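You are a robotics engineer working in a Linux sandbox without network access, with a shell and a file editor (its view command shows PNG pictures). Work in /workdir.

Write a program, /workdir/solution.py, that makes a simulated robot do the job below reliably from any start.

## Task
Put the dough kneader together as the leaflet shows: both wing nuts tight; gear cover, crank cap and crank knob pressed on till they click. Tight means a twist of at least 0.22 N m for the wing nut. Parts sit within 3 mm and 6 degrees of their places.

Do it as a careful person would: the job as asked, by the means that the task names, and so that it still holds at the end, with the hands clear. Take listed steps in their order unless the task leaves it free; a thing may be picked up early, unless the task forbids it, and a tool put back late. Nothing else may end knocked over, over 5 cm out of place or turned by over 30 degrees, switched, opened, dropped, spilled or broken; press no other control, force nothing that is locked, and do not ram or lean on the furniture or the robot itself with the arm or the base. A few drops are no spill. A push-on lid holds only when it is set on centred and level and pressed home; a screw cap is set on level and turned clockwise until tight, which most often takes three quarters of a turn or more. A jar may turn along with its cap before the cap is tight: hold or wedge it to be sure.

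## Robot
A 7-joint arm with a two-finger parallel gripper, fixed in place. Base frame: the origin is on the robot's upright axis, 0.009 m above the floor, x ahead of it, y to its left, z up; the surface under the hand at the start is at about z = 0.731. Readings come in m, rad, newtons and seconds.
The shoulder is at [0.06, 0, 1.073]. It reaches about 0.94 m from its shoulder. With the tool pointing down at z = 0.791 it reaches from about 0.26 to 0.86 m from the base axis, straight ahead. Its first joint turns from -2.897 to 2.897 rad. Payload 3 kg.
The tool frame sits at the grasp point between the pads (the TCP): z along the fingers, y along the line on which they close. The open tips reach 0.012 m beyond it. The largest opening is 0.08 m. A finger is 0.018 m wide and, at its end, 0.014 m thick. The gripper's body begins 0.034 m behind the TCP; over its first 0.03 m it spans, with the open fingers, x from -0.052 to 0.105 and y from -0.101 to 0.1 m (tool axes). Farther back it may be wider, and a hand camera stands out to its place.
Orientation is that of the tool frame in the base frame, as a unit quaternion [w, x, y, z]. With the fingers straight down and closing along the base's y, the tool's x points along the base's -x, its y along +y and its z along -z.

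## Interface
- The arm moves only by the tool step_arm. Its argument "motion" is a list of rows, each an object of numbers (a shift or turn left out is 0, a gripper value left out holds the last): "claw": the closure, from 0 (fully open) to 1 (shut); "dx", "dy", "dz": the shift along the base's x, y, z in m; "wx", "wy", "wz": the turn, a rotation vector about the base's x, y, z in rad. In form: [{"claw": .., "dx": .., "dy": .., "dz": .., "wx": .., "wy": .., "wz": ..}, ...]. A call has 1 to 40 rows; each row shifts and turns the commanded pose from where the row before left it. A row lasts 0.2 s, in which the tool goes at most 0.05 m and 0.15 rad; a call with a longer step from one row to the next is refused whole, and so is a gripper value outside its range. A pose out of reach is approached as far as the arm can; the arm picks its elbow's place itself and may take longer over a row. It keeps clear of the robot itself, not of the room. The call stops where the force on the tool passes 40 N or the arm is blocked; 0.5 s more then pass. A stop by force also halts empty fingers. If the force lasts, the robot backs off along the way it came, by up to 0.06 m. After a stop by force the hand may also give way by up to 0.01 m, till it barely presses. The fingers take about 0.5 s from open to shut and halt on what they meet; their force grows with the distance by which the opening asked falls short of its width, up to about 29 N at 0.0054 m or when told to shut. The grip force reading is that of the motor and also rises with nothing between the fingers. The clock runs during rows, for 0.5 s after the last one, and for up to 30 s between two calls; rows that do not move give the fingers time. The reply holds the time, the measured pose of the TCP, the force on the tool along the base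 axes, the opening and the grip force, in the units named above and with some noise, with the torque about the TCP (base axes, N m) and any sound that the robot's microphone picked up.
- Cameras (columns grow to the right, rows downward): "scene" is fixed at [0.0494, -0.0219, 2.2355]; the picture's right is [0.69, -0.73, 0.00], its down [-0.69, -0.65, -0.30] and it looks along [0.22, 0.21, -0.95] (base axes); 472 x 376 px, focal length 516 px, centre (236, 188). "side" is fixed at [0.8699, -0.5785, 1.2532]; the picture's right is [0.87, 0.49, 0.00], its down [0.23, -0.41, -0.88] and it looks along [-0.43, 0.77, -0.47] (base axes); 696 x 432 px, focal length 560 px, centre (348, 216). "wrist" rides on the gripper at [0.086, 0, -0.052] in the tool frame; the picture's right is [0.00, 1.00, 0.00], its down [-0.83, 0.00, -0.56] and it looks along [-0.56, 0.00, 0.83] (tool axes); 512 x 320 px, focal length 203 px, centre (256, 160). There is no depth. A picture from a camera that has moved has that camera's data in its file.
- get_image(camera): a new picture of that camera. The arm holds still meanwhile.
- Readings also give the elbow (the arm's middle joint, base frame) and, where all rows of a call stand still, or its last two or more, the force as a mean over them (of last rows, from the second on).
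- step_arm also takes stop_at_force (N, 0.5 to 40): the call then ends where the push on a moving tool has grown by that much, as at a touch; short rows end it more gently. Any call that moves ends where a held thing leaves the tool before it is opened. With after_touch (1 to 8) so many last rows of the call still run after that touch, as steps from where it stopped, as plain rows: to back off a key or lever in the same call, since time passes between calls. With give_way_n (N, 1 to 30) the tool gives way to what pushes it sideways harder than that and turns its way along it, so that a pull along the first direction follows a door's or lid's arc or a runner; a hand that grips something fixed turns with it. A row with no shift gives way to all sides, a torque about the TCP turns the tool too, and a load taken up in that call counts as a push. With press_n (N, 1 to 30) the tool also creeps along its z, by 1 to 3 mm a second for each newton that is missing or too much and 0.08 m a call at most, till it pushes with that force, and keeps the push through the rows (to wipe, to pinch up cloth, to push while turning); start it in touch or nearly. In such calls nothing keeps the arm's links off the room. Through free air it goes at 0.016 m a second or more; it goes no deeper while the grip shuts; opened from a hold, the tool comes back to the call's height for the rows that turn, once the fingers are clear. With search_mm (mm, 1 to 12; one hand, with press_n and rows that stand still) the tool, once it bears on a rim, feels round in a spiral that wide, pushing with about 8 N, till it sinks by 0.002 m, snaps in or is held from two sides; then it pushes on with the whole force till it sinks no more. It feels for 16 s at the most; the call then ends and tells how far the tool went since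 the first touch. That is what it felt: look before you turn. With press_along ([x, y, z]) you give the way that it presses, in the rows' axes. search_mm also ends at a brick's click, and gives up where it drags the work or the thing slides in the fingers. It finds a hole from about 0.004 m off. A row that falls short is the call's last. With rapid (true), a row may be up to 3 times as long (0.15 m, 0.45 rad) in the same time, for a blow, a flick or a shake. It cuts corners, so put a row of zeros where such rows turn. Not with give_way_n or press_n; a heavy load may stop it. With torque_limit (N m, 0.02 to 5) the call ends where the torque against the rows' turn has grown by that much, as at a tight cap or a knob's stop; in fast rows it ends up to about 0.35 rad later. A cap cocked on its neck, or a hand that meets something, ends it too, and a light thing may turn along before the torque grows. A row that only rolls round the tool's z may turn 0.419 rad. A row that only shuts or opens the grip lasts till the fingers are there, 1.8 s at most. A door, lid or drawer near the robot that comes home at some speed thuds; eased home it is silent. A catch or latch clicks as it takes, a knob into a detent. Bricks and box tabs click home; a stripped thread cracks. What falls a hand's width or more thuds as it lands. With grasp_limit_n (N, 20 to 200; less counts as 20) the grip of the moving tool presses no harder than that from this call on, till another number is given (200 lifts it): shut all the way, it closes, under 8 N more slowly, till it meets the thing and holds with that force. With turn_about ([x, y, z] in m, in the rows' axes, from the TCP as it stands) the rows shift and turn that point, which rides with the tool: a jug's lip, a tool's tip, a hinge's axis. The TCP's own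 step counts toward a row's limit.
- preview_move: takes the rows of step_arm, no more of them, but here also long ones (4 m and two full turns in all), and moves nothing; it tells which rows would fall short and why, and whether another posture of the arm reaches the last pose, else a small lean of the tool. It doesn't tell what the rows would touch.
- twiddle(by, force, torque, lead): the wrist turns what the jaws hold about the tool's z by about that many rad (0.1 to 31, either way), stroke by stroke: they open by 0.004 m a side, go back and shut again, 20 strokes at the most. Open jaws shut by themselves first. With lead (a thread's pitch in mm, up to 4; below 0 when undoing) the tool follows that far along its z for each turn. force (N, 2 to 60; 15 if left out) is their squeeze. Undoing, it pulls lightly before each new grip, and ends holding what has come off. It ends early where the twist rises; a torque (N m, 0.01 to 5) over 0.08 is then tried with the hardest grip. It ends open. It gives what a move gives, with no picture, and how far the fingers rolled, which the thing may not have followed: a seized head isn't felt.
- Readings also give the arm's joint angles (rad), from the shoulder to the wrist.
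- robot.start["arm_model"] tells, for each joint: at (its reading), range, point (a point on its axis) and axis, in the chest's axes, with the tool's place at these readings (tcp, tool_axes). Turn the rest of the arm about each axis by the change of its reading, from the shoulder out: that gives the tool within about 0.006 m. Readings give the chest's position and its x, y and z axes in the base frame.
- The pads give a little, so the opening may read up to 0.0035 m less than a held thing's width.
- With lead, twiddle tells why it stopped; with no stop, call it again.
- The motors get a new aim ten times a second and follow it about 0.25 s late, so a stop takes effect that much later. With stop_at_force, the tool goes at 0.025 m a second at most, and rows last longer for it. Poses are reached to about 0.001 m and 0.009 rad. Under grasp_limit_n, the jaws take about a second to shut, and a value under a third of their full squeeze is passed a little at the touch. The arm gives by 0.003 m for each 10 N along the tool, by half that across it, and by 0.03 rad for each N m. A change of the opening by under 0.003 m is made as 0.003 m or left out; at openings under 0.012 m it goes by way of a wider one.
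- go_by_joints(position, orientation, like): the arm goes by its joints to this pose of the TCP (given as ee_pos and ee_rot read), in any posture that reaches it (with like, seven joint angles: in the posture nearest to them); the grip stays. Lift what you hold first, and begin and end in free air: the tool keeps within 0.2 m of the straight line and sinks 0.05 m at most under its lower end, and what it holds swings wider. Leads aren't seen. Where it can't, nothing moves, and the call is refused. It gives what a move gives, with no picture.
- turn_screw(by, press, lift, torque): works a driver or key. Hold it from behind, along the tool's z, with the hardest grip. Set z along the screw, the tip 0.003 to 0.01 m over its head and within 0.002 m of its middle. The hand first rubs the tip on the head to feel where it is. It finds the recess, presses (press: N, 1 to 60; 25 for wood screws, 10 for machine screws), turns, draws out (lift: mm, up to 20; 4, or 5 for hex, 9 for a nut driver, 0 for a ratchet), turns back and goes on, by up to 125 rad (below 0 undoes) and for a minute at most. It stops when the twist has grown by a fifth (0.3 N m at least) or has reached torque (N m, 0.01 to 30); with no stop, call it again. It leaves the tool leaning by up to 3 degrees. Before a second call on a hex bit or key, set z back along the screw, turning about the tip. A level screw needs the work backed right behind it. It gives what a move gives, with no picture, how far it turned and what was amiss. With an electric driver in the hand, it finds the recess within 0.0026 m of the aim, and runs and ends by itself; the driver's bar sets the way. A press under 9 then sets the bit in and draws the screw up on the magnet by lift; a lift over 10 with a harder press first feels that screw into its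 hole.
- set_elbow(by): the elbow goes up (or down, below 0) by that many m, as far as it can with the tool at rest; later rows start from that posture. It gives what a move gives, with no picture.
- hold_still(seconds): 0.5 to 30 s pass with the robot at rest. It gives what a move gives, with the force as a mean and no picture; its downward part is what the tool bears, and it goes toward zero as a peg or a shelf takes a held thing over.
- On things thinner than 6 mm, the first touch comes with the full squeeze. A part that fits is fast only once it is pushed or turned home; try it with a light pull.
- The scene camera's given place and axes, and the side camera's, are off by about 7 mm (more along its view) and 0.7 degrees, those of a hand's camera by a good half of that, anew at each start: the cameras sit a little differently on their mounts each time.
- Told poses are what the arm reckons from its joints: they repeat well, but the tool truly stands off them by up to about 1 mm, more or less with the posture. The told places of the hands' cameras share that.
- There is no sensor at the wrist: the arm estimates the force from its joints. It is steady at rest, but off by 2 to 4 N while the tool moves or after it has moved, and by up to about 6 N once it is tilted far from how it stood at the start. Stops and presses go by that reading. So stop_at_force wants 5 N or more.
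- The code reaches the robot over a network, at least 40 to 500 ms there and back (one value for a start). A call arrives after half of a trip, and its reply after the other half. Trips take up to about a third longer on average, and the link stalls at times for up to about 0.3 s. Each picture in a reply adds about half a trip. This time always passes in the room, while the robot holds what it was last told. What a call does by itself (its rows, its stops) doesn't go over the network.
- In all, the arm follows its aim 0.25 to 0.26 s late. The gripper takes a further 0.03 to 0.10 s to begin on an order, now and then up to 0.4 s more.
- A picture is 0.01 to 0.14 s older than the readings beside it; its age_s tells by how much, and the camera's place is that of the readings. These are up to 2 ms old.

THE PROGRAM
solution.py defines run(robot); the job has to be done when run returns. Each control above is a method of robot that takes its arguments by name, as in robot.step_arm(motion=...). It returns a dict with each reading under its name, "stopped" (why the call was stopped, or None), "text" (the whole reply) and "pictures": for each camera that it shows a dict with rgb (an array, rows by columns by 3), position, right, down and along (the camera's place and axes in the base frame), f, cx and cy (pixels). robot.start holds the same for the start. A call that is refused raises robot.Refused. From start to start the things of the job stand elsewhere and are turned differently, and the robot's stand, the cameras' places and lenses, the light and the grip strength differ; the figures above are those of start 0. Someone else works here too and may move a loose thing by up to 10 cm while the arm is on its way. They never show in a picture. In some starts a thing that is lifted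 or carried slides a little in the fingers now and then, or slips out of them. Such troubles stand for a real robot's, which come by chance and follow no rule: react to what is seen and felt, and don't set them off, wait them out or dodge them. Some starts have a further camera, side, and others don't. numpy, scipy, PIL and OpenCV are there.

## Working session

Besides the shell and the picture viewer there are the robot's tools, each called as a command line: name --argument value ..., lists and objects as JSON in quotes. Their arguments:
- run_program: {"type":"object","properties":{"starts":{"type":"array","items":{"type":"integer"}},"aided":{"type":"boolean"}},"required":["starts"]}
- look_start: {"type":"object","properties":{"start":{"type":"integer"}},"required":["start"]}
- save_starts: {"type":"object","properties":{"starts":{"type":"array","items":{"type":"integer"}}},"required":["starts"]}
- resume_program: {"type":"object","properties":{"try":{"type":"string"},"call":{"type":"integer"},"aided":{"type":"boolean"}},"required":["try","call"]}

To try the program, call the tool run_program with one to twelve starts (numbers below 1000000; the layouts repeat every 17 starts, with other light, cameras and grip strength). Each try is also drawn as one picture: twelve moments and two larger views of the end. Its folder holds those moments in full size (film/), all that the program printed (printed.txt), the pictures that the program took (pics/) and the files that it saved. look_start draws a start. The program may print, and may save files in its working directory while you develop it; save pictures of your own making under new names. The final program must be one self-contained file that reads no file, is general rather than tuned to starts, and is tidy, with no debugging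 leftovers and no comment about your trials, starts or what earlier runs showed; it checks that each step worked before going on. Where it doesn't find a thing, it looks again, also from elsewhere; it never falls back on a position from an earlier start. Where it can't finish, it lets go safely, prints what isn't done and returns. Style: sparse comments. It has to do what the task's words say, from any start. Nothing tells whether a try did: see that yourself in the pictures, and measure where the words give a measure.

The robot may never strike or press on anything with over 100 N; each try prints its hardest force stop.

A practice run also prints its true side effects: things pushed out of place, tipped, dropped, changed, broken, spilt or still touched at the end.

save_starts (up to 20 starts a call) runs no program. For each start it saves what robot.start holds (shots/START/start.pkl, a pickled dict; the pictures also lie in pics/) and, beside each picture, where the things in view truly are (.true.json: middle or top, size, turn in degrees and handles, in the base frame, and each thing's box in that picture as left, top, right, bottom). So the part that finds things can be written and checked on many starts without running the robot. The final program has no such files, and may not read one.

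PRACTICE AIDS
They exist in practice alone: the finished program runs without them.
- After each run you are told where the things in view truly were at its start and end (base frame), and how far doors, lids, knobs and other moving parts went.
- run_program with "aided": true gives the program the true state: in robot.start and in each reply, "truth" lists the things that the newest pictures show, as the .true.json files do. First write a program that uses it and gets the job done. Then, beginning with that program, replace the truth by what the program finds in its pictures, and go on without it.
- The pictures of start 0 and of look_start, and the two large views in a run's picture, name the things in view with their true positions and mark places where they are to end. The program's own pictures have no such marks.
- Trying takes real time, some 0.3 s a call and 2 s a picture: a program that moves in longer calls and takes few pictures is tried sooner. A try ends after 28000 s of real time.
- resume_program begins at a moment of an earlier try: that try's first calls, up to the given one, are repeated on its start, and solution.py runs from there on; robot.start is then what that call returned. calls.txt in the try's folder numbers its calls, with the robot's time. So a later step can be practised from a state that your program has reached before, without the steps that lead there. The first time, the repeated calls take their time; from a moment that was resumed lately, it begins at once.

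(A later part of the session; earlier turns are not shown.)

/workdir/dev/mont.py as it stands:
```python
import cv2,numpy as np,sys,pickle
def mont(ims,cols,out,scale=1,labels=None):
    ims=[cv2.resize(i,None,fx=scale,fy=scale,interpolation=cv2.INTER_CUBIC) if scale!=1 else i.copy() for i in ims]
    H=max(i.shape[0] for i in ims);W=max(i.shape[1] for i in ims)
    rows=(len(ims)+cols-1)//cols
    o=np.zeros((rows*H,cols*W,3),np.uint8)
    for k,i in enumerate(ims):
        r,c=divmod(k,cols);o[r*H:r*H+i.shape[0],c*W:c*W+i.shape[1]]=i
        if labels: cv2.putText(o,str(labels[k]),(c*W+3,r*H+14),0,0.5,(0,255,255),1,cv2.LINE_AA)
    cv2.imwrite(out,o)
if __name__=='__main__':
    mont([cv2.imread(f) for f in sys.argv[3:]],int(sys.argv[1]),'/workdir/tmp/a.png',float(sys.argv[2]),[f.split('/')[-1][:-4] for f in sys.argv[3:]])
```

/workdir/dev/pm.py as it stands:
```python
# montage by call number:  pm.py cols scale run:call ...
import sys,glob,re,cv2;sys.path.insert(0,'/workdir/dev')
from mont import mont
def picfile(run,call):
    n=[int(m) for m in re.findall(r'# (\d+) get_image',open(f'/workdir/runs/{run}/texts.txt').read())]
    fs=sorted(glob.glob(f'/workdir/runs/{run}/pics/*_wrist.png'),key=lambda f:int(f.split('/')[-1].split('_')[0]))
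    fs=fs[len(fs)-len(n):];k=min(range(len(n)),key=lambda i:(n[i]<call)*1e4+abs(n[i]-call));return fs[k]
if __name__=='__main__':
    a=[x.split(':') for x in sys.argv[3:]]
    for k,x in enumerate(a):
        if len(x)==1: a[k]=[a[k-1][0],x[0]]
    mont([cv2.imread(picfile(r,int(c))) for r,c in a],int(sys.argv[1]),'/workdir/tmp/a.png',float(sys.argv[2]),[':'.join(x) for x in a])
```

```bash
cd /workdir && cat src/h_handle.py
```

```text
# ---------------------------------------------------------------- taking and leaving things

class Grip:
    """A place to pinch (mm). The pads meet the part at z, with the grasp point further back;
    the tips have to stay above the height ledge."""

    def __init__(self, z, back, width, count=24, phase=0.0, x=0, r=0, y=0, slope=0.0, ledge=-99, cost=0):
        self.back, self.width, self.ledge, self.cost = back * MM, width * MM, ledge * MM, cost
        self.frames = [shift(x * MM) @ spin(phase + k * TURN / count) @ pose(vec(r, y, z) * MM, (slope, 0, 0))
                       for k in range(count)]
        if abs(slope) > 1:
            self.frames += [frame @ spin(np.pi) for frame in self.frames]


GRIPS = dict(
    bowl=[Grip(81, 4, 4, y=-80, slope=0.17), Grip(81, 4, 4, y=80, slope=-0.17)],
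    shaft=[Grip(114, 4, 10, 6, np.pi / 6), Grip(55, 7, 10, 6, np.pi / 6, cost=8), Grip(16, 6, 22, cost=12)],
    blade=[Grip(43, 6, 22), Grip(12, 6, 4, 3, r=26, cost=12), Grip(12, 6, 4, 3, np.pi, r=-26, cost=12)],
    sleeve=[Grip(94, 4, 20), Grip(55, 6, 20, cost=8), Grip(15, 6, 20, cost=12)],
    bridge=[Grip(4, 4, 58, 2), Grip(4, 8, 58, 2, cost=1)], washer=[Grip(0.8, 6.2, 16)],
    bush=[Grip(12.5, 8.5, 26), Grip(8, 6, 16, slope=np.pi / 2, cost=4)],
    nut=[Grip(6, 8, 16, 2), Grip(7.5, 7, 15, slope=np.pi / 2, cost=12)]
    + [Grip(14, 6, 35.5, 2, np.pi / 2 + skew, cost=1 + 12 * abs(skew)) for skew in (0, -0.33, 0.33)],
    gear=[Grip(14, 7.5, 22, ledge=8), Grip(5, 8, 48, cost=8)],
    pinion=[Grip(28, 5, 15), Grip(31, 8, 15, cost=1), Grip(43, 7, 10, 6, np.pi / 6, cost=3), Grip(53, 8, 7, cost=12),
            Grip(12, 6, 24, cost=8), Grip(28.5, 7, 57, slope=np.pi / 2, cost=8)],
    cover=[Grip(z, 6, 58, 2, x=x, cost=abs(x - 10) / 10 + (22 - z) / 5) for x in (-18, 10, 40) for z in (22, 8)]
    + [Grip(15.7, 3, 31.5, 2, x=10, y=-24 * side, slope=side * np.pi / 2, cost=3) for side in (-1, 1)],
    dripper=[Grip(38, 8.5, 35), Grip(27, 6, 35, cost=4)], rod=[Grip(75, 8, 18), Grip(45, 8, 8, cost=8)],
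    knob=[Grip(23, 4, 26), Grip(17, 6, 34, slope=np.pi / 2, cost=4)],
    crank=[Grip(7, 7.5, 22, 2), Grip(5, 8.5, 14, 2, x=36, cost=2), Grip(4, 5, 8, 2, x=36, slope=np.pi / 2, cost=3)],
    cap=[Grip(5.5, 8.5, 18), Grip(6, 7, 12, slope=np.pi / 2, cost=4)])
LEANS = np.radians((-45, -40, -35, -30, -22, -15, -8, 0, 8, 15, 22, 30, 35, 40, 45))
TILTS = Rotation.from_rotvec([(x, y, 0) for x in np.arange(-1, 1.01, 0.1) for y in np.arange(-1.25, 1.26, 0.05)
                              if np.hypot(x, y) < 1.26]).as_matrix()
FLATTEST = 0.3
MAKESHIFTS = [(-0.4, 0), (-0.2, 0), (0.2, 0), (0.4, 0), (0, -5 * MM), (0, 5 * MM)]
TIPPY = dict(shaft=12, sleeve=12, dripper=35, rod=35, washer=20, bridge=8)
BLOCKED = 100


def barred(strain):
    return strain if strain < BLOCKED else np.inf


class Grasp:
    """A hand at a thing, where the thing will then be in the hand, and how far up the pads it will reach."""

    def __init__(self, hand, hold, width, bite, cost):
        self.hand, self.hold, self.width, self.bite = hand, hold, width, bite
        self.cost = cost + 20 * ramp(bite, 4 * MM, -1 * MM)
        self.opening = min(width + 0.014, 0.08)


def hands_at(grip, T):
    """Hands whose pads lie flat on the grip's faces, with a cost for leaning."""
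    for at in (T @ frame for frame in grip.frames):
        upright = T[2, 2] > 0.9
        if abs(at[2, 1]) > 0.6:
            continue
        if not upright:
            at = at @ pose(turn=(0, np.arctan2(at[2, 0], at[2, 2]), 0))
        for lean in LEANS:
            cost = 6 * abs(lean) + bool(lean) if upright else 20 * at[2, 1] ** 2
            yield at @ pose(turn=(0, -lean, 0)), grip.cost + cost


def off_floor(hand, tips, floor):
    """The hand, moved so that its tips clear the floor, and how far it had to go up."""
    lack = max(floor - lowest(hand, tips), 0)
    if abs(hand[2, 0]) > 0.2:
        hand = hand @ shift(np.clip(lack / hand[2, 0], -5 * MM, 5 * MM))
    lack = max(floor - lowest(hand, tips), 0)
    return shift(z=lack) @ hand, lack


def bite_of(cloud, hand, width):
    x, y, z = apply(inv(hand), cloud).T
    touched = [(abs(x) < 9 * MM) & (abs(side * y - width / 2) < 2.5 * MM) for side in (-1, 1)]
    return 12 * MM + min(z[pad].max(initial=-1) for pad in touched)


def leaving_pose(thing, hold):
    """The best pose in which a hand can leave its load on the level z = 0, and how far from good it is."""
    kind, hands = thing.kind, np.r_[TILTS, [hold[:3, :3].T]]
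    hand_ups = hands[:, 2]
    ups = hand_ups @ hold[:3, :3]
    bottoms = (ups @ kind.shape.cloud.T).min(1)
    drops = np.zeros(len(hands))
    for boxes, gap in ((finger_boxes(0.04), 1 * MM), (BODY, 5 * MM)):
        low = (boxes * hand_ups[:, None, None]).min(2).sum(2).min(1)
        drops = np.maximum(drops, gap - low + hand_ups @ hold[:3, 3] + bottoms)
    rests = vec(*[norm(tilt_of(rest)) for rest in kind.rests[kind.name in ("dripper", "rod"):]])
    off = abs(np.arccos(ups[:, 2:].clip(-1, 1)) - rests) / np.where(rests, 0.7, min(kind.tipping, 0.7))
    costs = ((0.4 * off + 0.9 * off.clip(0, 1.1) ** 3 + (0.9 + 0.2 * thing.set_downs) * (rests - rests.min())).min(1)
             + (drops / 0.035) ** 2 + 0.2 * abs(hand_ups[:, 1]) + 9 * (hand_ups[:, 2] < FLATTEST))
    k = costs.argmin()
    T = pose(turn=Rotation.from_matrix(hands[k] @ hold[:3, :3]).as_rotvec())
    return pose((*-apply(T, kind.middle)[:2], drops[k] - bottoms[k])) @ T, costs[k]


class Handler(Bench):
    def strain(self, points, T, opening):
        """How awkward it is to bring the hand to T; BLOCKED or more if it can't be done."""
        if not in_reach(T) or T[2, 2] < FLATTEST:
            return 10 * BLOCKED
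        corners, above = apply(T, BODY_CORNERS), T @ shift(z=0.045)
        gap = (corners[:, 2] - self.ground.floor(corners)).min() - 1 * MM
        for hand in [T, T @ shift(z=0.02)] + [shift(z=z) @ above for z in (0, 0.04, 0.08)]:
            gap = min(gap, room(points, reachable(hand), hand_boxes(opening)))
            if gap < -1 * MM:
                return BLOCKED * (1 + ramp(gap, 0, -0.02))
        forearm, half = Forearm(T), opening / 2 + 0.015
        way_down = np.array([((-0.015, -half, 0), (0.015, half, 0.2))])
        gap = min(gap, forearm.room(points, self.table + 0.015) / 2 - 3 * MM,
                  room(points, standing(above[:3, 3], yaw_of(T)), way_down))
        kink = max(ramp(forearm.bend, 0.3, -0.05), ramp(abs(forearm.roll - 0.785), 2.55, 2.9))
        kink *= ramp(T[2, 2], 0.99, 0.92)
        return (BLOCKED * (ramp(gap, 3 * MM, -1 * MM) ** 3 + kink ** 2) + 3 * ramp(gap, 0.02, 0) ** 2
                + 12 * ramp(leeway(points, T, self.table), 0.02, -0.01) ** 2
                + 0.1 * (roll_of(T) - 0.5) ** 2 + 2 * abs(radius(T[:3, 3]) - 0.5))

    def grasps_of(self, thing, makeshifts):
        """A makeshift is a sideways tilt, which the thing follows as the fingers shut, and a step back."""
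        kind, T, cloud = thing.kind, thing.T, thing.cloud
        if not kind.period:
            T = T @ spin(np.arctan2(T[2, 1], T[2, 0]))
        bottom = cloud[:, 2].min()
        propped = kind.name in ("washer", "bridge") and 12 * MM < bottom - self.table < 24 * MM
        for grip in GRIPS[kind.name]:
            tips = finger_boxes(grip.width + 0.014)
            under = np.vstack([box_corners(*box) for box in tips[::3]])
            least = max(bottom - propped * 8 * MM, T[2, 3] + grip.ledge if T[2, 2] > 0.9 else 0, self.table)
            for at, cost in hands_at(grip, T):
                if propped and kind.name == "washer":
                    cost += 20 * abs(at[:3, 1] @ self.base.T[:3, 1])
                for twist, step in makeshifts:
                    tipping = at @ pose(turn=(np.clip(twist, -0.016 / grip.width, 0.016 / grip.width), 0, 0)) @ inv(at)
                    hand = tipping @ at @ shift(step, 0, grip.back)
                    floor = max(least, self.ground.floor(apply(hand, under)).max()) + 1 * MM
                    hand, raised = off_floor(hand, tips, floor)
                    square = inv(tipping) @ hand
                    if (raised < 0.0135 - grip.back and abs((inv(at) @ square)[0, 3]) < 8 * MM and in_reach(hand)
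                            and room(cloud, square, hand_boxes(grip.width + 5 * MM)) > 0):
                        bite = bite_of(cloud, hand, grip.width) if raised else 0.01
                        if bite > -1.5 * MM:
                            yield Grasp(hand, inv(square) @ thing.T, grip.width, bite,
                                        cost + (2 * raised + abs(step)) / MM + 40 * abs(twist))

    def choose_grasp(self, thing, goals, points):
        """The best grasp, and whether it can take the thing straight to one of the goals."""
        others, name, best = self.obstacles(thing), thing.kind.name, ((None, False), 3 * BLOCKED)

        @functools.cache
        def taking(grasp):
            if room(points, grasp.hand, finger_boxes(grasp.width)) < -1 * MM:
                return np.inf
            return barred(self.strain(points, grasp.hand, grasp.opening))

        def effort(plan):
            grasp, direct = plan
            if taking(grasp) == np.inf:
                return np.inf
            if not direct:
                return taking(grasp) + 20 * leaving_pose(thing, grasp.hold)[1]
            placing = cheapest(goals, lambda goal: self.strain(others, goal @ inv(grasp.hold), grasp.width + 0.008))
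            return taking(grasp) + barred(placing[1])

        for makeshifts in ([(0, 0)], MAKESHIFTS):
            plans = []
            for grasp in self.grasps_of(thing, makeshifts):
                cost = grasp.cost + 8 * sum(alike(grasp.hand, T, 0.01, 0.3) for T in thing.misses) ** 2
                plans.append(((grasp, False), cost + 10 + TIPPY.get(name, 0)))
                if grasp.hold[2, 2] > FLATTEST and (name != "nut" or grasp.hold[2, 2] > 0.999 and grasp.width < 0.02):
                    plans.append(((grasp, True), cost + 50 * (1 - grasp.hold[2, 2]) - 3))
            best = min(best, cheapest(plans, effort), key=second)
            if best[1] < 35:
                break
        log('  grasp', thing.kind.name, '%.1f' % best[1], (g := best[0][0]) and '%s cost %.1f roll %.2f lean %.0f w %.0f' % (show(g.hold), g.cost, roll_of(g.hand), np.degrees(norm(tilt_of(g.hand))), g.width * 1000), best[0][1])
        return best[0]

    def in_place(self, thing, view):
        """False if one picture shows that the thing is not where it should be."""
        kind = thing.kind
        T, edges = fit(kind.shape, thing.T, self.seeing([view], thing), (2, 2, 0.2, 0, 0, 1))
        log('  in place', thing.kind.name, show(inv(thing.T) @ T), '%.2f' % (edges / thing.kind.typical))
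        doubt = (3.5 if kind.name == "bowl" else 2) * MM
        return not edges or edges > 0.55 * kind.typical and alike(T, thing.T, doubt, 0.1)

    def take(self, thing, grasp):
        arm = self.arm
        depth = apply(grasp.hold, thing.kind.shape.cloud)[:, 2].max()
        above = reachable(grasp.hand @ shift(z=min(depth, 0.03) + 0.027))
        thing.misses.append(grasp.hand)
        self.travel(above, grasp.opening)
        self.mind_forearm(self.obstacles(), grasp.hand)
        if norm(thing.middle - self.doubted) > 2 * MM and not self.in_place(thing, arm.look()):
            self.doubted, thing.misses = thing.middle, []
            raise Trouble(f"the {thing.kind.name} has moved")
        arm.settle(grasp.hand, tolerance=0.5 * MM)
        if not alike(arm.hand, grasp.hand, 3 * MM, 0.05):
            log('  blocked', show(inv(grasp.hand) @ arm.hand), extra(arm))
            tips = np.outer((1, -1), (0, grasp.opening / 2 + 7 * MM, 0)) - 12 * MM * UP
            self.felt = np.r_[self.felt, apply(arm.hand, tips)]
            arm.line(above)
            raise Trouble("something is in the way of the fingers")
        if grasp.bite < 2 * MM:
            arm.press(5)
        elif arm.stopped:
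            arm.line(shift(z=0.5 * MM) @ arm.hand)
        arm.jaws(0)
        log('  closed', '%.1f' % (grasp.bite * 1000), arm.width, arm.force, show(inv(grasp.hand) @ arm.hand))
        if arm.width < max(grasp.width - 6 * MM, 1 * MM) or arm.width > grasp.width + 3 * MM:
            arm.jaws(grasp.opening)
            arm.line(above)
            raise Trouble("the fingers missed the part")
        self.held, self.felt, arm.loaded = thing, self.felt[:0], True
        thing.fallen, thing.misses, thing.not_at = False, [], []
        self.hold = self.pinch = pose((inv(arm.hand) @ grasp.hand)[:3, 3] * (1, 0, 1)) @ grasp.hold
        arm.follow([reachable(shift(z=z * MM) @ arm.aim) for z in (2, 5, 9, 14, 20, 29, 41, 55, 55)])
        self.track()

    def track(self):
        """Sees how the load sits in the hand now."""
        kind, (view,) = self.held.kind, self.seeing([self.arm.look()], self.held)
        slack = (0.3, 0.5, 4, 0.7, 2, 6 if kind.period or kind.name == "bowl" else 0)
        fine, coarse = (1.5, 1, 0.7, 0.7), (3, 2, 1, 0.7)
        starts = [(self.pinch, fine, 0.03), (self.pinch, np.geomspace(10, 0.7, 8), 0.02), (self.hold, fine, 0.01)]
        starts += [(shift(z=z * MM) @ self.hold, coarse, 0) for z in (-7, -3, 3)]
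        tries = [(*fit(kind.shape, view.hand @ hold, [view], slack, sigmas, view.hand), bonus)
                 for hold, sigmas, bonus in starts]
        T, edges, _ = max(tries, key=lambda found: found[1] + found[2])
        log('   track', show(inv(view.hand) @ T @ inv(self.pinch)), np.array([t[1] for t in tries]), self.arm.width)
        if edges > 0.45 * kind.typical:
            self.hold = inv(view.hand) @ T
        return view

    def let_go(self):
        arm, thing = self.arm, self.held
        arm.ease()
        depth = apply(self.hold, thing.kind.shape.cloud)[:, 2].max()
        thing.T, self.held, arm.loaded = arm.hand @ self.hold, None, False
        arm.follow([arm.hand] * 3, min(arm.width + 0.01, 0.08))
        arm.withdraw(min(depth, 0.03) + 0.03)

    def grounded(self, thing):
        """The thing's pose, lowered onto the table."""
        return shift(z=self.ground.floor(thing.middle) - thing.cloud[:, 2].min()) @ thing.T

    def free_spot(self, points):
        """A pose for the load on a bare part of the table, where it can be taken again."""
        kind, ground = self.held.kind, self.ground
        rest = leaving_pose(self.held, self.hold)[0]
        cloud, grip = apply(rest, kind.shape.cloud), GRIPS[kind.name][0]
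        span = norm(cloud[:, :2]).max() + 0.03 * ramp(rest[2, 2], 1, 0.9) + cloud[:, 2].min()
        mess = maximum_filter(cv2.GaussianBlur(ground.mess, (0, 0), 1), int(2 * (0.7 * span + 0.025) / ground.CELL))
        spots, mess = ground.grid[::8, ::8].reshape(-1, 3), mess[::8, ::8].ravel()
        spots = np.c_[spots[:, :2], ground.floor(spots)]
        gaps = cKDTree(points[:, :2]).query(spots[:, :2])[0] - span
        costs = (10 * mess + 20 * ramp(gaps, 0.08, 0.01) ** 2 + 2 * norm(spots - self.arm.hand[:3, 3])
                 + 100 * ramp(abs(norm(spots[:, :2] - SHOULDER[:2]) - 0.55), 0.22, 0.4))

        def effort(T):
            leaving = self.strain(points, T @ inv(self.hold), self.arm.width + 0.01)
            if leaving >= BLOCKED:
                return 3 * leaving
            spot = apply(T, kind.middle)
            spot[2] = ground.floor(spot)
            if rest[2, 2] < 0.7:
                hands = [leaning(spot + 0.02 * UP, np.arctan2(T[1, 2], T[0, 2]) + np.pi, 0.52)]
            else:
                hands = [standing(spot, yaw_of(T)) @ frame @ shift(z=grip.back)
                         for frame in grip.frames[::len(grip.frames) // 2]]
            return leaving + min(BLOCKED / 2, *(self.strain(points, hand, 0.08) for hand in hands))

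        T, _ = cheapest([(standing(spots[k], yaw) @ rest, costs[k])
                         for k in np.argsort(costs)[:250] for yaw in np.arange(12) * TURN / 12], effort)
        log('  spot', show(inv(self.base.T) @ T), '%.1f' % _, 'hand lean %.0f' % np.degrees(norm(tilt_of(T @ inv(self.hold)))))
        return T

    def put_down(self, points):
        thing, hand = self.held, self.free_spot(points) @ inv(self.hold)
        self.travel(reachable(shift(z=0.03) @ hand))
        self.arm.line(shift(z=-1 * MM) @ hand, 2 * MM, stop_at_force=7)
        self.let_go()
        thing.T, thing.fallen = self.grounded(thing), thing.T[2, 2] < 0.99
        thing.set_downs += 1

    def ways_out(self, thing, points):
        """The best shifts of a thing towards open ground, with their costs."""
        tree, cloud, floor, ways = cKDTree(points[:, :2]), thing.cloud, self.ground.floor, []
        for way in at_height(polygon(0.04, 16), 0):
            gaps = np.array([tree.query((cloud + part * way)[:, :2])[0] for part in (0.3, 0.6, 1)])
            cramped = (ramp(gaps.min(1), 0.1, 0) ** 3 + 3 * (gaps < 2.5 * MM).mean(1)).sum()
            around = thing.middle + way + at_height(polygon(thing.kind.size + 0.02, 12), 0)
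            uphill = np.mean(floor(around) > max(floor(cloud).max(), cloud[:, 2].min() + 4 * MM))
            again = sum(norm((thing.middle + way - T[:3, 3])[:2]) < 0.02 for T in thing.misses)
            brink = ramp(self.ground.at(self.ground.inland, thing.middle + way), 0.04, 0)
            ways.append((way, 20 * cramped + 60 * uphill + 20 * again + 100 * brink ** 2
                         + 250 * ramp(abs(radius(thing.middle + way) - 0.52), 0.22, 0.42)))
        ways.sort(key=second)
        return [(way, cost - ways[0][1]) for way, cost in ways[:6]]

    def drag(self, thing):
        """Draws a thing that can't be taken out of its corner, with the shut fingers on its top."""
        self.felt = self.felt[:0]
        arm, points, top, hands = self.arm, self.obstacles(thing), thing.top, []
        ways, rim = self.ways_out(thing, points), (min(thing.cloud, key=radius) - top) * (1, 1, 0)
        for share, yaw, lean, side in itertools.product((0, 0.25, 0.45), np.arange(24) * TURN / 24,
                                                        np.arange(-6, 9) / 7.5, np.arange(-2, 3) / 5):
            edge = leaning(top + share * rim, yaw_of(self.base.T) + yaw, lean) @ pose(turn=(side, 0, 0))
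            hand = edge @ shift(np.sign(lean) * 9 * MM, np.sign(side) * 12 * MM, 12 * MM)
            again = sum(alike(hand, T, 0.01, 0.3) for T in thing.misses)
            hands.append((hand, 10 * abs(lean) + 30 * abs(side) + 20 * share + 8 * again))

        def best_way(hand):
            start = barred(self.strain(points, hand, 0))
            return cheapest([(way, cost + start) for way, cost in ways],
                            lambda way: max(barred(self.strain(points, pose(way) @ hand, 0)) - start, 0))

        hand, _ = cheapest(hands, lambda hand: best_way(hand)[1])
        if hand is None:
            raise Trouble(f"the {thing.kind.name} can't be reached")
        way = best_way(hand)[0]
        log('  drag', show(inv(self.base.T) @ hand), way @ self.base.T[:3, :3] * 1000, '%.1f' % _, 'roll %.2f' % roll_of(hand), Forearm(pose(way) @ hand).room(points, 0))
        thing.misses.append(hand)
        self.travel(reachable(hand @ shift(z=0.045)), 0)
        over = shift(z=4 * MM) @ hand
        arm.follow(straight(arm.aim, over, 3 * MM) + straight(over, shift(z=-0.014) @ hand, 2 * MM), stop_at_force=7)
        arm.line(pose(way) @ arm.aim, 2 * MM, press_n=7, press_along=[0, 0, -1])
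        arm.rise(6 * MM)
        arm.withdraw(0.045)
        thing.T, thing.leads, thing.fallen = pose(0.8 * way) @ thing.T, [(thing.T, 1)], True

    def seize(self, thing, goals):
        """Takes the thing or else drags it; True if it is then held so that it can go to one of the goals."""
        grasp, direct = self.choose_grasp(thing, goals, self.obstacles(thing))
        if grasp:
            self.take(thing, grasp)
        else:
            self.drag(thing)
        return direct

    def fetch(self, thing, goals):
        """Takes the thing for one of the goals, setting it down on the way if need be."""
        for _ in range(5):
            self.locate(thing)
            if self.seize(thing, goals):
                return
            if self.held:
                self.put_down(self.obstacles())
        raise Trouble(f"the {thing.kind.name} can't be taken as it lies")
```

```bash
cd /workdir && grep -n "def finger_boxes" -A12 src/*.py; sed -n '/STEP 6/,/STEP 7/p' runs/044_start116/log.txt | cut -c1-200; for d in runs/042_start* runs/044_start11[78]; do sed -n '/STEP 6/,/STEP 8/p' $d/log.txt | grep -E 'grasp|lower|closed' -A1 | grep -v -E 'in place|^--' | awk '/grasp/{printf "%s lean %s ", "'$d'", $(NF-3)} /closed/{c=1;next} c&&/track/{match($0,/\[[^]]*\]/);printf "track %s ",substr($0,RSTART,RLENGTH);c=0} /lower/{print substr($0,1,110)}'; done
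```

```text
src/d_vision.py:10:def finger_boxes(opening):
src/d_vision.py-11-    """Boxes (hand frame) round the pads and fingers."""
src/d_vision.py-12-    half = opening / 2 / MM
src/d_vision.py-13-    one = [((-9.5, half - 0.5, -12), (9.5, half + 14.5, 9)), ((-10.5, half + 2, 9), (10.5, half + 21, 20)),
src/d_vision.py-14-           ((-11, half, 20), (11, half + 27, 45))]
src/d_vision.py-15-    other = [((a[0], -b[1], a[2]), (b[0], -a[1], b[2])) for a, b in one]
src/d_vision.py-16-    return np.array(one + other) * MM
src/d_vision.py-17-
src/d_vision.py-18-
src/d_vision.py-19-def sample(image, uv):
src/d_vision.py-20-    flat = uv.reshape(-1, 1, 2) if uv.ndim == 2 else uv
src/d_vision.py-21-    values = cv2.remap(image, flat.astype(np.float32), None, cv2.INTER_LINEAR)
src/d_vision.py-22-    return values[:, 0] if uv.ndim == 2 else values
STEP 6 washer None
  review base [0.27 0.07 0.41] yaw 0.0 tilt [ 0. -0.] 0.79
  review bridge [ -0.19  -0.14 124.92] yaw 0.3 tilt [ 0. -0.]
  closeup washer [0.31 0.24 1.27] yaw -0.9 tilt [0. 0.] 1.09
  grasp washer 7.2 [ 0.11 -0.   -6.99] yaw -66.1 tilt [ 0. -8.] cost 3.6 roll 0.53 lean 8 w 16 True
  in place washer [-0.11 -0.29 -0.03] yaw 0.0 tilt [0. 0.] 1.30
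  closed 10.0 0.0145 [-1.7  0.3 -0.4] [ 0.02 -0.2  -0.  ] yaw 0.0 tilt [ 0.1 -0. ]
   track [ 0.05 -0.32  1.39] yaw 0.0 tilt [-0.1  0.8] [0.96 0.96 0.96 0.19 0.96 0.96] 0.0145
   track [ 0.07 -0.26  1.37] yaw -0.0 tilt [-0.1  1.9] [0.87 0.87 0.87 0.46 0.87 0.87] 0.0145
  in place bridge [-0.58  0.16 -0.12] yaw -0.2 tilt [ 0. -0.] 1.13
   track [ 0.05 -0.2   1.43] yaw -0.0 tilt [-0.1  2.3] [0.72 0.72 0.72 0.34 0.72 0.38] 0.0145
  settled [-0.19  0.13 12.45] yaw -0.1 tilt [-0.3  0.2] [0. 0. 0.]
  lower 0 [ 0.95 -0.13  7.94] yaw 0.0 tilt [ 0.1 -0.2] [-0.5 -0.1  1.5] stopped in row 6: the force on the tool 
   track [ 0.04 -0.23  1.51] yaw 0.0 tilt [-0.1  1.7] [0.61 0.62 0.62 0.41 0.63 0.6 ] 0.0145
  review base [-0.13  0.04 -0.23] yaw 0.0 tilt [ 0. -0.] 0.79
  review bridge [ -0.22  -0.19 124.92] yaw 0.3 tilt [ 0. -0.]
  review washer [-120.5     0.4   132.76] yaw 119.9 tilt [0. 0.] 0.92
  PLACED washer [-0.24  0.6  -0.24] 5.730259109094078e-08 0.9172793652972256
== state 6 call 349 pic 129 t 828.5 cpu 74 MB 261 17:48:56
STEP 7 washer None
runs/042_start103 lean 0 track [ 0.   -0.07 -0.15]   lower 0 [-0.32 -0.08  4.03] yaw -0.1 tilt [-0.3  0.3] [-0.3  0.7  1.8] 
runs/042_start103 lean 0 track [ 0.   -0.06  0.01] runs/042_start103 lean 0 track [-0.   -0.01 -0.3 ]   lower 0 [0.   0.08 2.73] yaw -0.3 tilt [0.  0.2] [0.7 0.8 0.1] 
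runs/042_start104 lean 0 track [-0.    0.35 -0.43]   lower 0 [-0.05  0.75  3.76] yaw 0.3 tilt [ 0. -0.] [-0.8 -0.4  2.4] stopped in row 7: the force on the tool 
runs/042_start104 lean 0 track [-0.01  0.37 -0.3 ]   lower 0 [-0.58  0.01  3.87] yaw 0.1 tilt [-0.3 -0. ] [-0.7 -1.   2.3] 
runs/042_start105 lean 0 track [-0.    0.29 -0.45]   lower 0 [0.22 0.15 8.52] yaw -0.3 tilt [-0.1 -0.4] [2.7 0.4 1.7] stopped in row 6: the force on the tool 
runs/042_start105 lean 0 track [-0.    0.27 -0.45]   lower 0 [-0.03  0.05  4.55] yaw -0.1 tilt [ 0.1 -0.1] [ 1.2 -1.   1.1] 
runs/042_start106 lean 0 track [-0.    0.01 -0.35]   lower 0 [ 0.04 -0.1   3.95] yaw 0.0 tilt [0.2 0.2] [-2.2  0.7  1.9] 
runs/042_start106 lean 15 track [-0.   -0.05  0.05]   lower 0 [ 0.13 -0.46  8.83] yaw 0.0 tilt [0.1 0. ] [ 0.7 -0.7  0.7] stopped in row 5: the force on the tool 
runs/042_start107 lean 0 track [ 0.    0.17 -0.39]   lower 0 [-0.36 -0.13  4.14] yaw -0.3 tilt [ 0.2 -0.1] [-1.3  1.2  1.6] 
runs/042_start107 lean 0 track [0.   0.25 0.17]   lower 0 [ 0.26 -0.17  4.25] yaw 0.1 tilt [0.  0.2] [0.7 0.  0.8] 
runs/042_start108 lean 8 track [-0.01  0.07 -0.62]   lower 0 [ 0.27 -0.25  5.6 ] yaw 0.0 tilt [0.  0.1] [-0.4 -2.   4. ] 
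runs/042_start108 lean 0 track [ 0.    0.03 -0.41]   lower 0 [-0.35  0.3   4.53] yaw -0.1 tilt [0. 0.] [1.2 0.2 3.2] 
runs/042_start109 lean 0 track [ 0.   -0.12 -0.  ]   lower 0 [0.51 0.04 4.01] yaw -0.1 tilt [0.1 0.4] [ 0.8 -1.2 -1.4] 
runs/042_start109 lean 0 track [ 0.01 -0.09  0.39]   lower 0 [-0.01  0.17  4.96] yaw 0.2 tilt [-0.1 -0.2] [ 0.  -1.   1.4] 
runs/042_start110 lean 8 track [ 0.   -0.02 -0.34]   lower 0 [-0.25 -0.32  4.58] yaw 0.4 tilt [ 0.1 -0.2] [ 0.  -1.8  1.4] 
runs/042_start110 lean 15 track [ 0.   -0.03 -0.26]   lower 0 [-0.11 -0.18  6.26] yaw -0.3 tilt [-0.1 -0. ] [-1.7 -2.4  1.8] stopped in row 7: the force on the to
runs/042_start111 lean 8 track [ 0.02 -0.03 -0.74]   lower 0 [ 0.13 -0.54  5.31] yaw 0.1 tilt [-0.2  0.2] [-1.5  0.6  5.4] 
runs/042_start111 lean 8 track [ 0.01  0.02 -0.81]   lower 0 [0.28 0.12 4.98] yaw -0.3 tilt [-0.3  0. ] [ 0.8 -0.8  5.7] 
runs/042_start112 lean 0 track [-0.03  0.23  0.01]   lower 0 [ 0.27 -0.39  5.15] yaw 0.0 tilt [-0.2  0.2] [0.3 1.2 5. ] 
runs/042_start112 lean 0 track [-0.02  0.1  -0.17]   lower 0 [-0.11  0.11  4.64] yaw -0.0 tilt [0.  0.2] [-0.6 -0.1  5.2] 
runs/042_start113 lean 15 track [ 0.   -0.09  0.28]   lower 0 [0.6  0.32 6.  ] yaw -0.0 tilt [ 0.2 -0.1] [-0.3  0.   3.8] 
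runs/042_start113 lean 15 track [-0.01 -0.12  0.08]   lower 0 [ 0.34 -0.13  6.31] yaw 0.3 tilt [-0.2  0.3] [ 0.3  0.1 -0.5] stopped in row 7: the force on the too
runs/042_start99 lean 0 track [ 0.   -0.23 -0.  ]   lower 0 [0.56 0.69 4.1 ] yaw -0.1 tilt [ 0.2 -0.2] [-0.1 -0.5  2.1] 
runs/042_start99 lean 8 track [ 0.   -0.16  0.01]   lower 0 [-0.42  0.35  5.59] yaw 0.1 tilt [ 0.1 -0. ] [ 0.  -0.1  1.1] stopped in row 7: the force on the too
runs/044_start117 lean 0 track [ 0.   -0.21 -0.24]   lower 0 [ 0.23 -0.19  4.68] yaw -0.4 tilt [-0.1 -0.4] [ 1.2 -0.2 -0.3] stopped in row 7: the force on the to
runs/044_start117 lean 8 track [-0.   -0.27 -0.47]   lower 0 [0.15 0.2  4.81] yaw 0.1 tilt [-0.   0.3] [-0.1 -0.3  4.9] 
runs/044_start118 lean 8 track [ 0.01 -0.12 -0.15]   lower 0 [-0.45  0.13  5.73] yaw 0.1 tilt [ 0.1 -0.3] [-1.1  0.7  1.5] stopped in row 7: the force on the too
runs/044_start118 lean 15 track [ 0.   -0.19  0.14]   lower 0 [0.18 0.15 6.1 ] yaw 0.3 tilt [0.1 0.3] [-1.2  0.3  1.2] stopped in row 7: the force on the tool 
```

```bash
cd /workdir && ls runs/044_start116/pics | grep png | sed -n '128,150p' | tr '\n' ' '; grep -h closed runs/042_start10[3-9]/log.txt | awk '$3>0.012&&$3<0.0165{printf "%s ",$3}'; python3 - <<'E'
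import glob,cv2,numpy as np
p=sorted(glob.glob('/workdir/runs/044_start116/pics/*wrist.png'),key=lambda x:int(x.split('/')[-1].split('_')[0]))
T=[]
for k in (135,136,137,138,139,140):
    im=cv2.imread(p[k]); im=cv2.resize(im[150:320,140:372],None,fx=2.2,fy=2.2,interpolation=cv2.INTER_CUBIC);cv2.putText(im,p[k].split('/')[-1],(5,20),0,0.6,(0,255,255),2); T.append(im)
cv2.imwrite('/workdir/tmp/w.png',np.vstack([np.hstack(T[i:i+3]) for i in range(0,6,3)]))
E
```

```text
384_wrist.png 387_wrist.png 392_wrist.png 394_wrist.png 396_wrist.png 398_wrist.png 400_wrist.png 402_wrist.png 404_wrist.png 406_wrist.png 408_wrist.png 412_wrist.png 417_wrist.png 419_wrist.png 422_wrist.png 428_wrist.png 435_wrist.png 441_wrist.png 447_wrist.png 454_wrist.png 457_wrist.png 459_wrist.png 462_wrist.png 0.0149 0.0147 0.0147 0.0139 0.0149 0.0149 0.0141 0.013 0.015 0.0141 0.0141 0.0147 0.0147 0.015 0.015 0.015 0.0142 0.0149 0.0145 0.0149 0.0149 0.0142 0.0149 0.0149 0.0151 0.0151 0.0143 0.0148 0.0147 0.015 0.015 0.015 0.0142 0.015 0.0147 0.015 0.015 0.0138 0.015 0.0145 0.0145 0.015 0.015 
```

View /workdir/tmp/w.png

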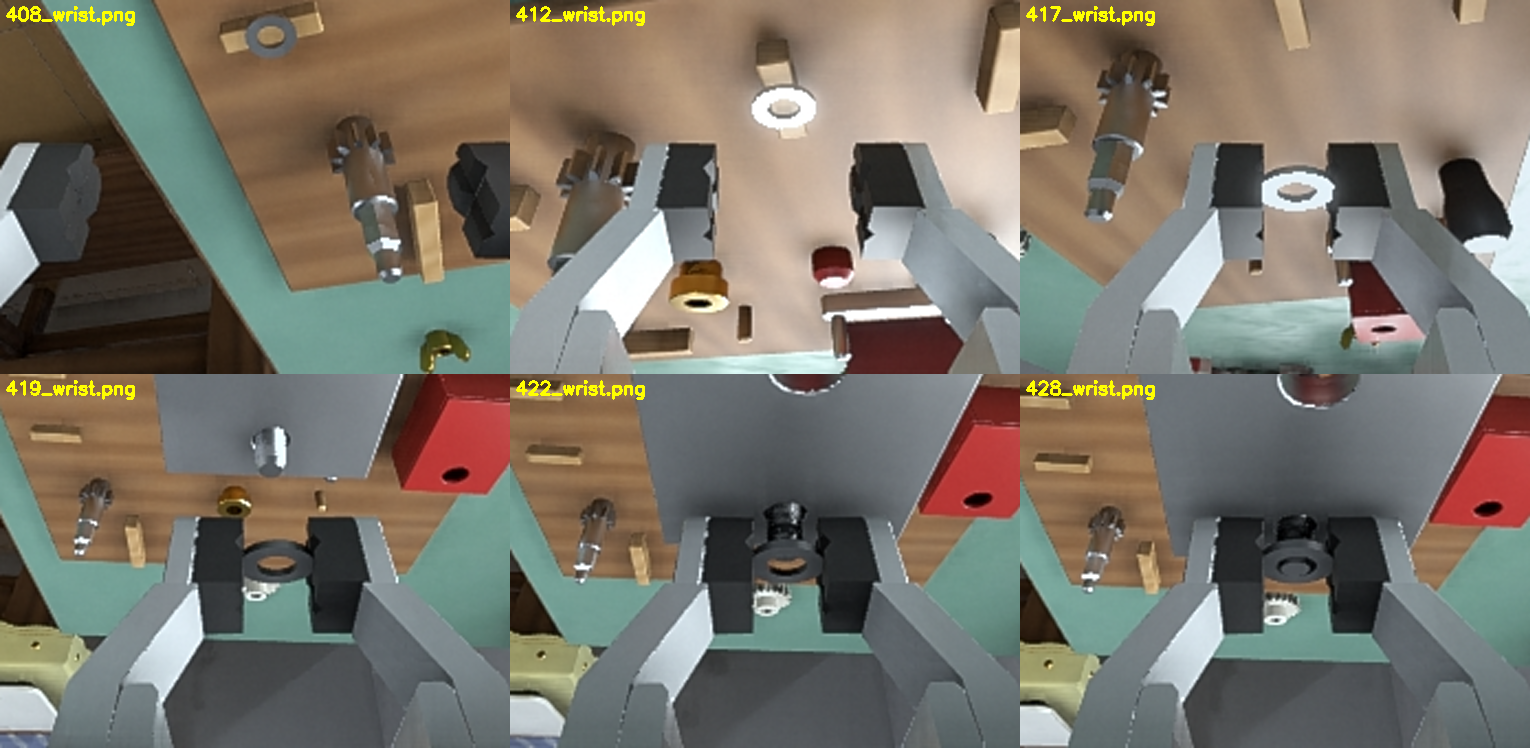

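```bash
cd /workdir && cat dev/dv.py; grep -n -i "washer" src/[a-g]*.py | cut -c1-220; grep -n "POST_TOP\|BRIDGE_TOP" src/[a-g]*.py | cut -c1-200; head -40 runs/044_start116/log.txt | cut -c1-170; python3 - <<'E'
import glob,cv2,numpy as np
T=[]
for k in (422,428,435,441,447,454):
    im=cv2.imread(f'/workdir/runs/044_start116/pics/{k}_wrist.png'); im=cv2.resize(im[200:260,228:304],None,fx=6.5,fy=6.5,interpolation=cv2.INTER_CUBIC);im=(255*(im/255.)**0.55).astype('u1');cv2.putText(im,str(k),(5,20),0,0.6,(0,255,255),2); T.append(im)
cv2.imwrite('/workdir/tmp/w.png',np.vstack([np.hstack(T[i:i+3]) for i in range(0,6,3)]))
E
```

```text
import os;os.environ['OMP_NUM_THREADS']='1';os.environ['OPENBLAS_NUM_THREADS']='1'
import sys,glob,pickle,time;sys.path.insert(0,'/workdir/dev')
from mont import mont
for f in sorted(glob.glob('/workdir/src/*.py')): exec(compile(open(f).read(),f,'exec'))
np.set_printoptions(precision=2,suppress=True,linewidth=200)
def show(T): return f"{T[:3,3]*1000} yaw {np.degrees(yaw_of(T)):.1f} tilt {np.degrees(norm(tilt_of(T))):.1f}"
def over(shape,T,v,size=380,pad=1.15,draw=True,focus=None):
    uv=v.project(apply(T,shape.cloud if focus is None else focus));c=(uv.min(0)+uv.max(0))/2;h=max((uv.max(0)-uv.min(0)).max()/2*pad,8);k=size/2/h
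    M=np.array([[-k,0,size/2+k*c[0]],[0,-k,size/2+k*c[1]]])
    im=cv2.warpAffine(v.rgb[:,:,::-1].copy(),M,(size,size),flags=cv2.INTER_CUBIC)
    if draw:
        o=Outline(shape,T,v)
        for p in v.project(apply(T,o.points)):
            q=M@[*p,1];cv2.circle(im,(int(q[0]*16),int(q[1]*16)),12,(255,0,255),-1,cv2.LINE_AA,4)
    return im
def truthT(t): return standing(vec(*t['centre'][:2],t['foot_top_z'][0]),np.radians(t['yaw']))
STARTS=[0,1,2,3,4,5,6,7,8,9,10,11,12,13,15,16]
def load(st):
    S=pickle.load(open(glob.glob(f'/workdir/runs/00[67]_start{st}/shots.pkl')[0],'rb'));C=np.eye(4)
    V=[View(s['pic'],C,0.08) for s in S];T={t['name']:truthT(t) for t in S[0]['truth']}
    calibrate(C,SHAPES['bridge'],T['kneader bridge'],V[14:23])
    th={}
    for s in S:
        for t in s['truth']: th[(t['name'],round(t['centre'][0],2),round(t['centre'][1],2))]=t
    return V,T,list(th.values()),C
NAMES={'dough blade':'blade','post washer':'washer','steel pinion':'pinion','water dripper':'dripper','gear cover':'cover','brass bush':'bush','large gear':'gear','breaker rod':'rod','drive shaft':'shaft','pillar sleeve':'sleeve','kneader base':'base','kneader crank':'crank','kneader bowl':'bowl','kneader bridge':'bridge','wing nut':'nut','crank knob':'knob','crank cap':'cap'}
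def truth_parts(th):
    out=[]
    for t in th:
        n=NAMES[t['name']];c=SHAPES[n].cloud;m=(c.min(0)+c.max(0))/2;T=truthT(t)@shift(-m[0],-m[1])
        if not any(a==n and norm(T[:3,3]-b[:3,3])<.01 for a,b,_ in out): out.append((n,T,t))
    return out
import json
cv2.setNumThreads(1)
def pic(f):
    j=json.load(open(f[:-4]+'.json'));j['rgb']=cv2.imread(f)[:,:,::-1];return j
def pics(run): return sorted(glob.glob(f'/workdir/runs/{run}/pics/*_wrist.png'),key=lambda f:int(f.split('/')[-1].split('_')[0]))
from pm import picfile
def log(*a): print(*a)
class R0: start=dict(pictures=dict(wrist=pic('/workdir/start0/pics/000_wrist.png')),ee_pos=[.4,.2,1.05],ee_rot=[0,0,1,0],ft_force=[0,0,0],ft_torque=[0,0,0],grip_width=.08,elbow=[.06,0,2],**{'joint angles':[0]*7})
def state(run,tag,first=None):
    d=pickle.load(open(f'/workdir/runs/{run}/state_{tag}.pkl','rb'));b=Job(R0);b.arm.seat[:]=d['seat']
    vars(b).update(pickle.load(open(f'/workdir/runs/{first or run}/state_survey.pkl','rb'))['d']);vars(b).update(d['d'])
    for t,v in zip(b.things,d['things']): vars(t).update(v)
    return b
import re
def survey_views(run):
    C=np.eye(4);fs=[f for f in pics(run) if not f.endswith('/000_wrist.png')][:18];V=[View(pic(f),C,0.08) for f in fs]
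    v=[float(x) for x in re.findall(r'-?\d+\.?\d*',open(f'/workdir/runs/{run}/log.txt').readline())]
    f=bearing(vec(*v[:3])/1000)-np.pi/2
    return V,calibrate(C,SHAPES['base'],standing(vec(*v[:3])/1000,f+wrap(np.radians(v[3])-f,np.pi)),V),C
def restore(d,b=None):
    b=b or Job(R0);b.arm.seat[:]=d['seat'];vars(b).update(d['d'])
    if 'ground' in d: b.ground=Ground(np.eye(4));vars(b.ground).update(d['ground'])
    for t,v in zip(b.things,d['things']): vars(t).update(v)
    return b
def stock(st): return restore(pickle.load(open(f'/workdir/tmp/stock{st}.pkl','rb')))
def state(run,tag,first=None): return restore(pickle.load(open(f'/workdir/runs/{run}/state_{tag}.pkl','rb')),restore(pickle.load(open(f'/workdir/runs/{first or run}/state_survey.pkl','rb'))))
def rel(b,T): return show(inv(b.base.T)@T)
src/c_parts.py:79:    washer=Shape(0.6).lathe((8, 0), (8, 1.6)).circle(4.3, 1.6).circle(4.3, 0),
src/c_parts.py:90:PROPS = dict(sleeve=PEG, shaft=PEG, pinion=PEG, washer=Shape(9).prism(rectangle(-3, 3, 15), -8, 0),
src/c_parts.py:124:        self.rests = resting_poses(self.shape, period, name in ("sleeve", "washer"))
src/c_parts.py:147:    Kind("washer", "steel", 0.7, 0, [(0, 1, 7)], (0, 8, 16)),
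src/g_bench.py:47:                       for _ in range(2 if kind.name in ("sleeve", "nut", "washer") else 1)]
src/c_parts.py:3:BRIDGE_TOP = 133
src/c_parts.py:4:POST_TOP = 142.6
src/c_parts.py:8:    return shape.lathe((4, DECK), (4, 129), (4, POST_TOP - 2), (3, POST_TOP), x=x)
src/g_bench.py:166:                      for z, half in [(DECK, 0.09)] + [(BRIDGE_TOP, 0.04)] * bool(bridge)]
base [239.17 407.1  725.25] yaw 148.9 tilt [2.6 0.2] 0.7745155336799979
bridge [387.87  -0.09  19.74] yaw 88.1 tilt [ 0. -0.] 0.97
bowl [-344.7    93.66    7.62] yaw 17.1 tilt [0. 0.] 0.96
cover [216.22 130.97   7.33] yaw -2.0 tilt [ 0. -0.] 1.05
sleeve [-205.1    79.79    7.54] yaw 22.1 tilt [0. 0.] 1.04
sleeve [-202.91  144.78    7.53] yaw 13.3 tilt [ 0. -0.] 1.06
dripper [ -70.79 -158.15    0.61] yaw 14.4 tilt [ 0. -0.] 1.03
blade [-416.28 -108.16    8.69] yaw 131.2 tilt [ 0. -0.] 1.09
crank [199.38  56.96   7.63] yaw -1.9 tilt [ 0. -0.] 1.03
gear [473.96  18.31  -0.21] yaw 23.6 tilt [ 0. -0.] 1.16
knob [197.46  -3.75   9.29] yaw 44.3 tilt [0. 0.] 1.01
bush [317.38  -7.77   7.53] yaw 28.5 tilt [0. 0.] 0.94
cap [257.54  -5.73   9.05] yaw 29.1 tilt [ 0. -0.] 0.97
nut [  58.93 -130.74   -0.45] yaw 169.4 tilt [0. 0.] 1.00
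nut [276.92 269.92  -0.03] yaw -172.5 tilt [0. 0.] 1.14
rod [-275.7   -93.1     8.19] yaw 29.6 tilt [0. 0.] 0.83
shaft [-207.28   14.78    8.09] yaw 54.2 tilt [ 0. -0.] 0.93
pinion [ 312.2  -108.87    7.65] yaw 16.9 tilt [ 0. -0.] 0.98
washer [ 198.55 -124.08   15.79] yaw 29.8 tilt [ 0. -0.] 1.00
washer [ 253.68 -125.92   15.98] yaw 17.9 tilt [ 0. -0.] 1.03
  closeup base [-0.25  0.05  0.4 ] yaw -0.1 tilt [ 0. -0.] 1.00
  closeup rod [-0.05  0.    0.53] yaw 11.1 tilt [0. 0.] 1.02
== state survey call 53 pic 25 t 117.6 cpu 35 MB 261 17:38:38
None
  grasp cover -2.4 [ 10.  -0. -28.] yaw -180.0 tilt [ 0. -0.] cost 0.0 roll 1.84 lean 0 w 58 True
  grasp blade -2.7 [ -0.   0. -49.] yaw -75.0 tilt [0. 0.] cost 0.0 roll 1.09 lean 0 w 22 True
  grasp crank -0.9 [ -0.    0.  -14.5] yaw -180.0 tilt [ 0. -0.] cost 0.0 roll 1.84 lean 0 w 22 True
  grasp gear -2.6 [  0.    0.  -21.5] yaw -75.0 tilt [0. 0.] cost 0.0 roll 0.90 lean 0 w 22 True
  grasp knob 1.5 [  0.   0. -27.] yaw -133.0 tilt [ 0. -0.] cost 0.0 roll 1.86 lean 0 w 26 True
  grasp bush -2.8 [  0.   0. -21.] yaw -93.0 tilt [0. 0.] cost 0.0 roll 1.11 lean 0 w 26 True
  grasp cap 1.3 [  0.81  -0.   -14.23] yaw 18.0 tilt [ 0. -8.] cost 2.4 roll -0.92 lean 8 w 18 True
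  grasp nut 14.8 [ -1.95   0.   -19.86] yaw 90.0 tilt [0. 8.] cost 2.8 roll -0.14 lean 8 w 36 False
  closeup nut [  0.16 -10.12   0.99] yaw 4.8 tilt [ 0. -0.] 0.01
  rescan nut [  61.5  -101.63   19.54] yaw -161.9 tilt [95.4 55.8] 0.06 [0.01 0.04 0.04 0.04 0.06 0.06 0.05 0.05 0.05]
  searched nut [('[ 109.81 -112.58   -1.37] yaw 175.7 tilt [ 0. -0.]', '1.04')]
  closeup nut [ 0.01 -0.23  1.69] yaw 1.1 tilt [0. 0.] 1.06
  grasp nut 15.4 [  0.   0. -20.] yaw 71.1 tilt [0. 0.] cost 5.0 roll 0.46 lean 0 w 36 False
  grasp nut 11.3 [  0.   0. -20.] yaw 90.0 tilt [ 0. -0.] cost 1.0 roll 0.13 lean 0 w 36 False
  in place nut [-0.04  0.02 -0.04] yaw 0.1 tilt [0. 0.] 1.40
  closed 10.0 0.035 [-3.  -0.8  1.9] [0.03 0.28 0.2 ] yaw 0.2 tilt [ 0.1 -0.1]
```

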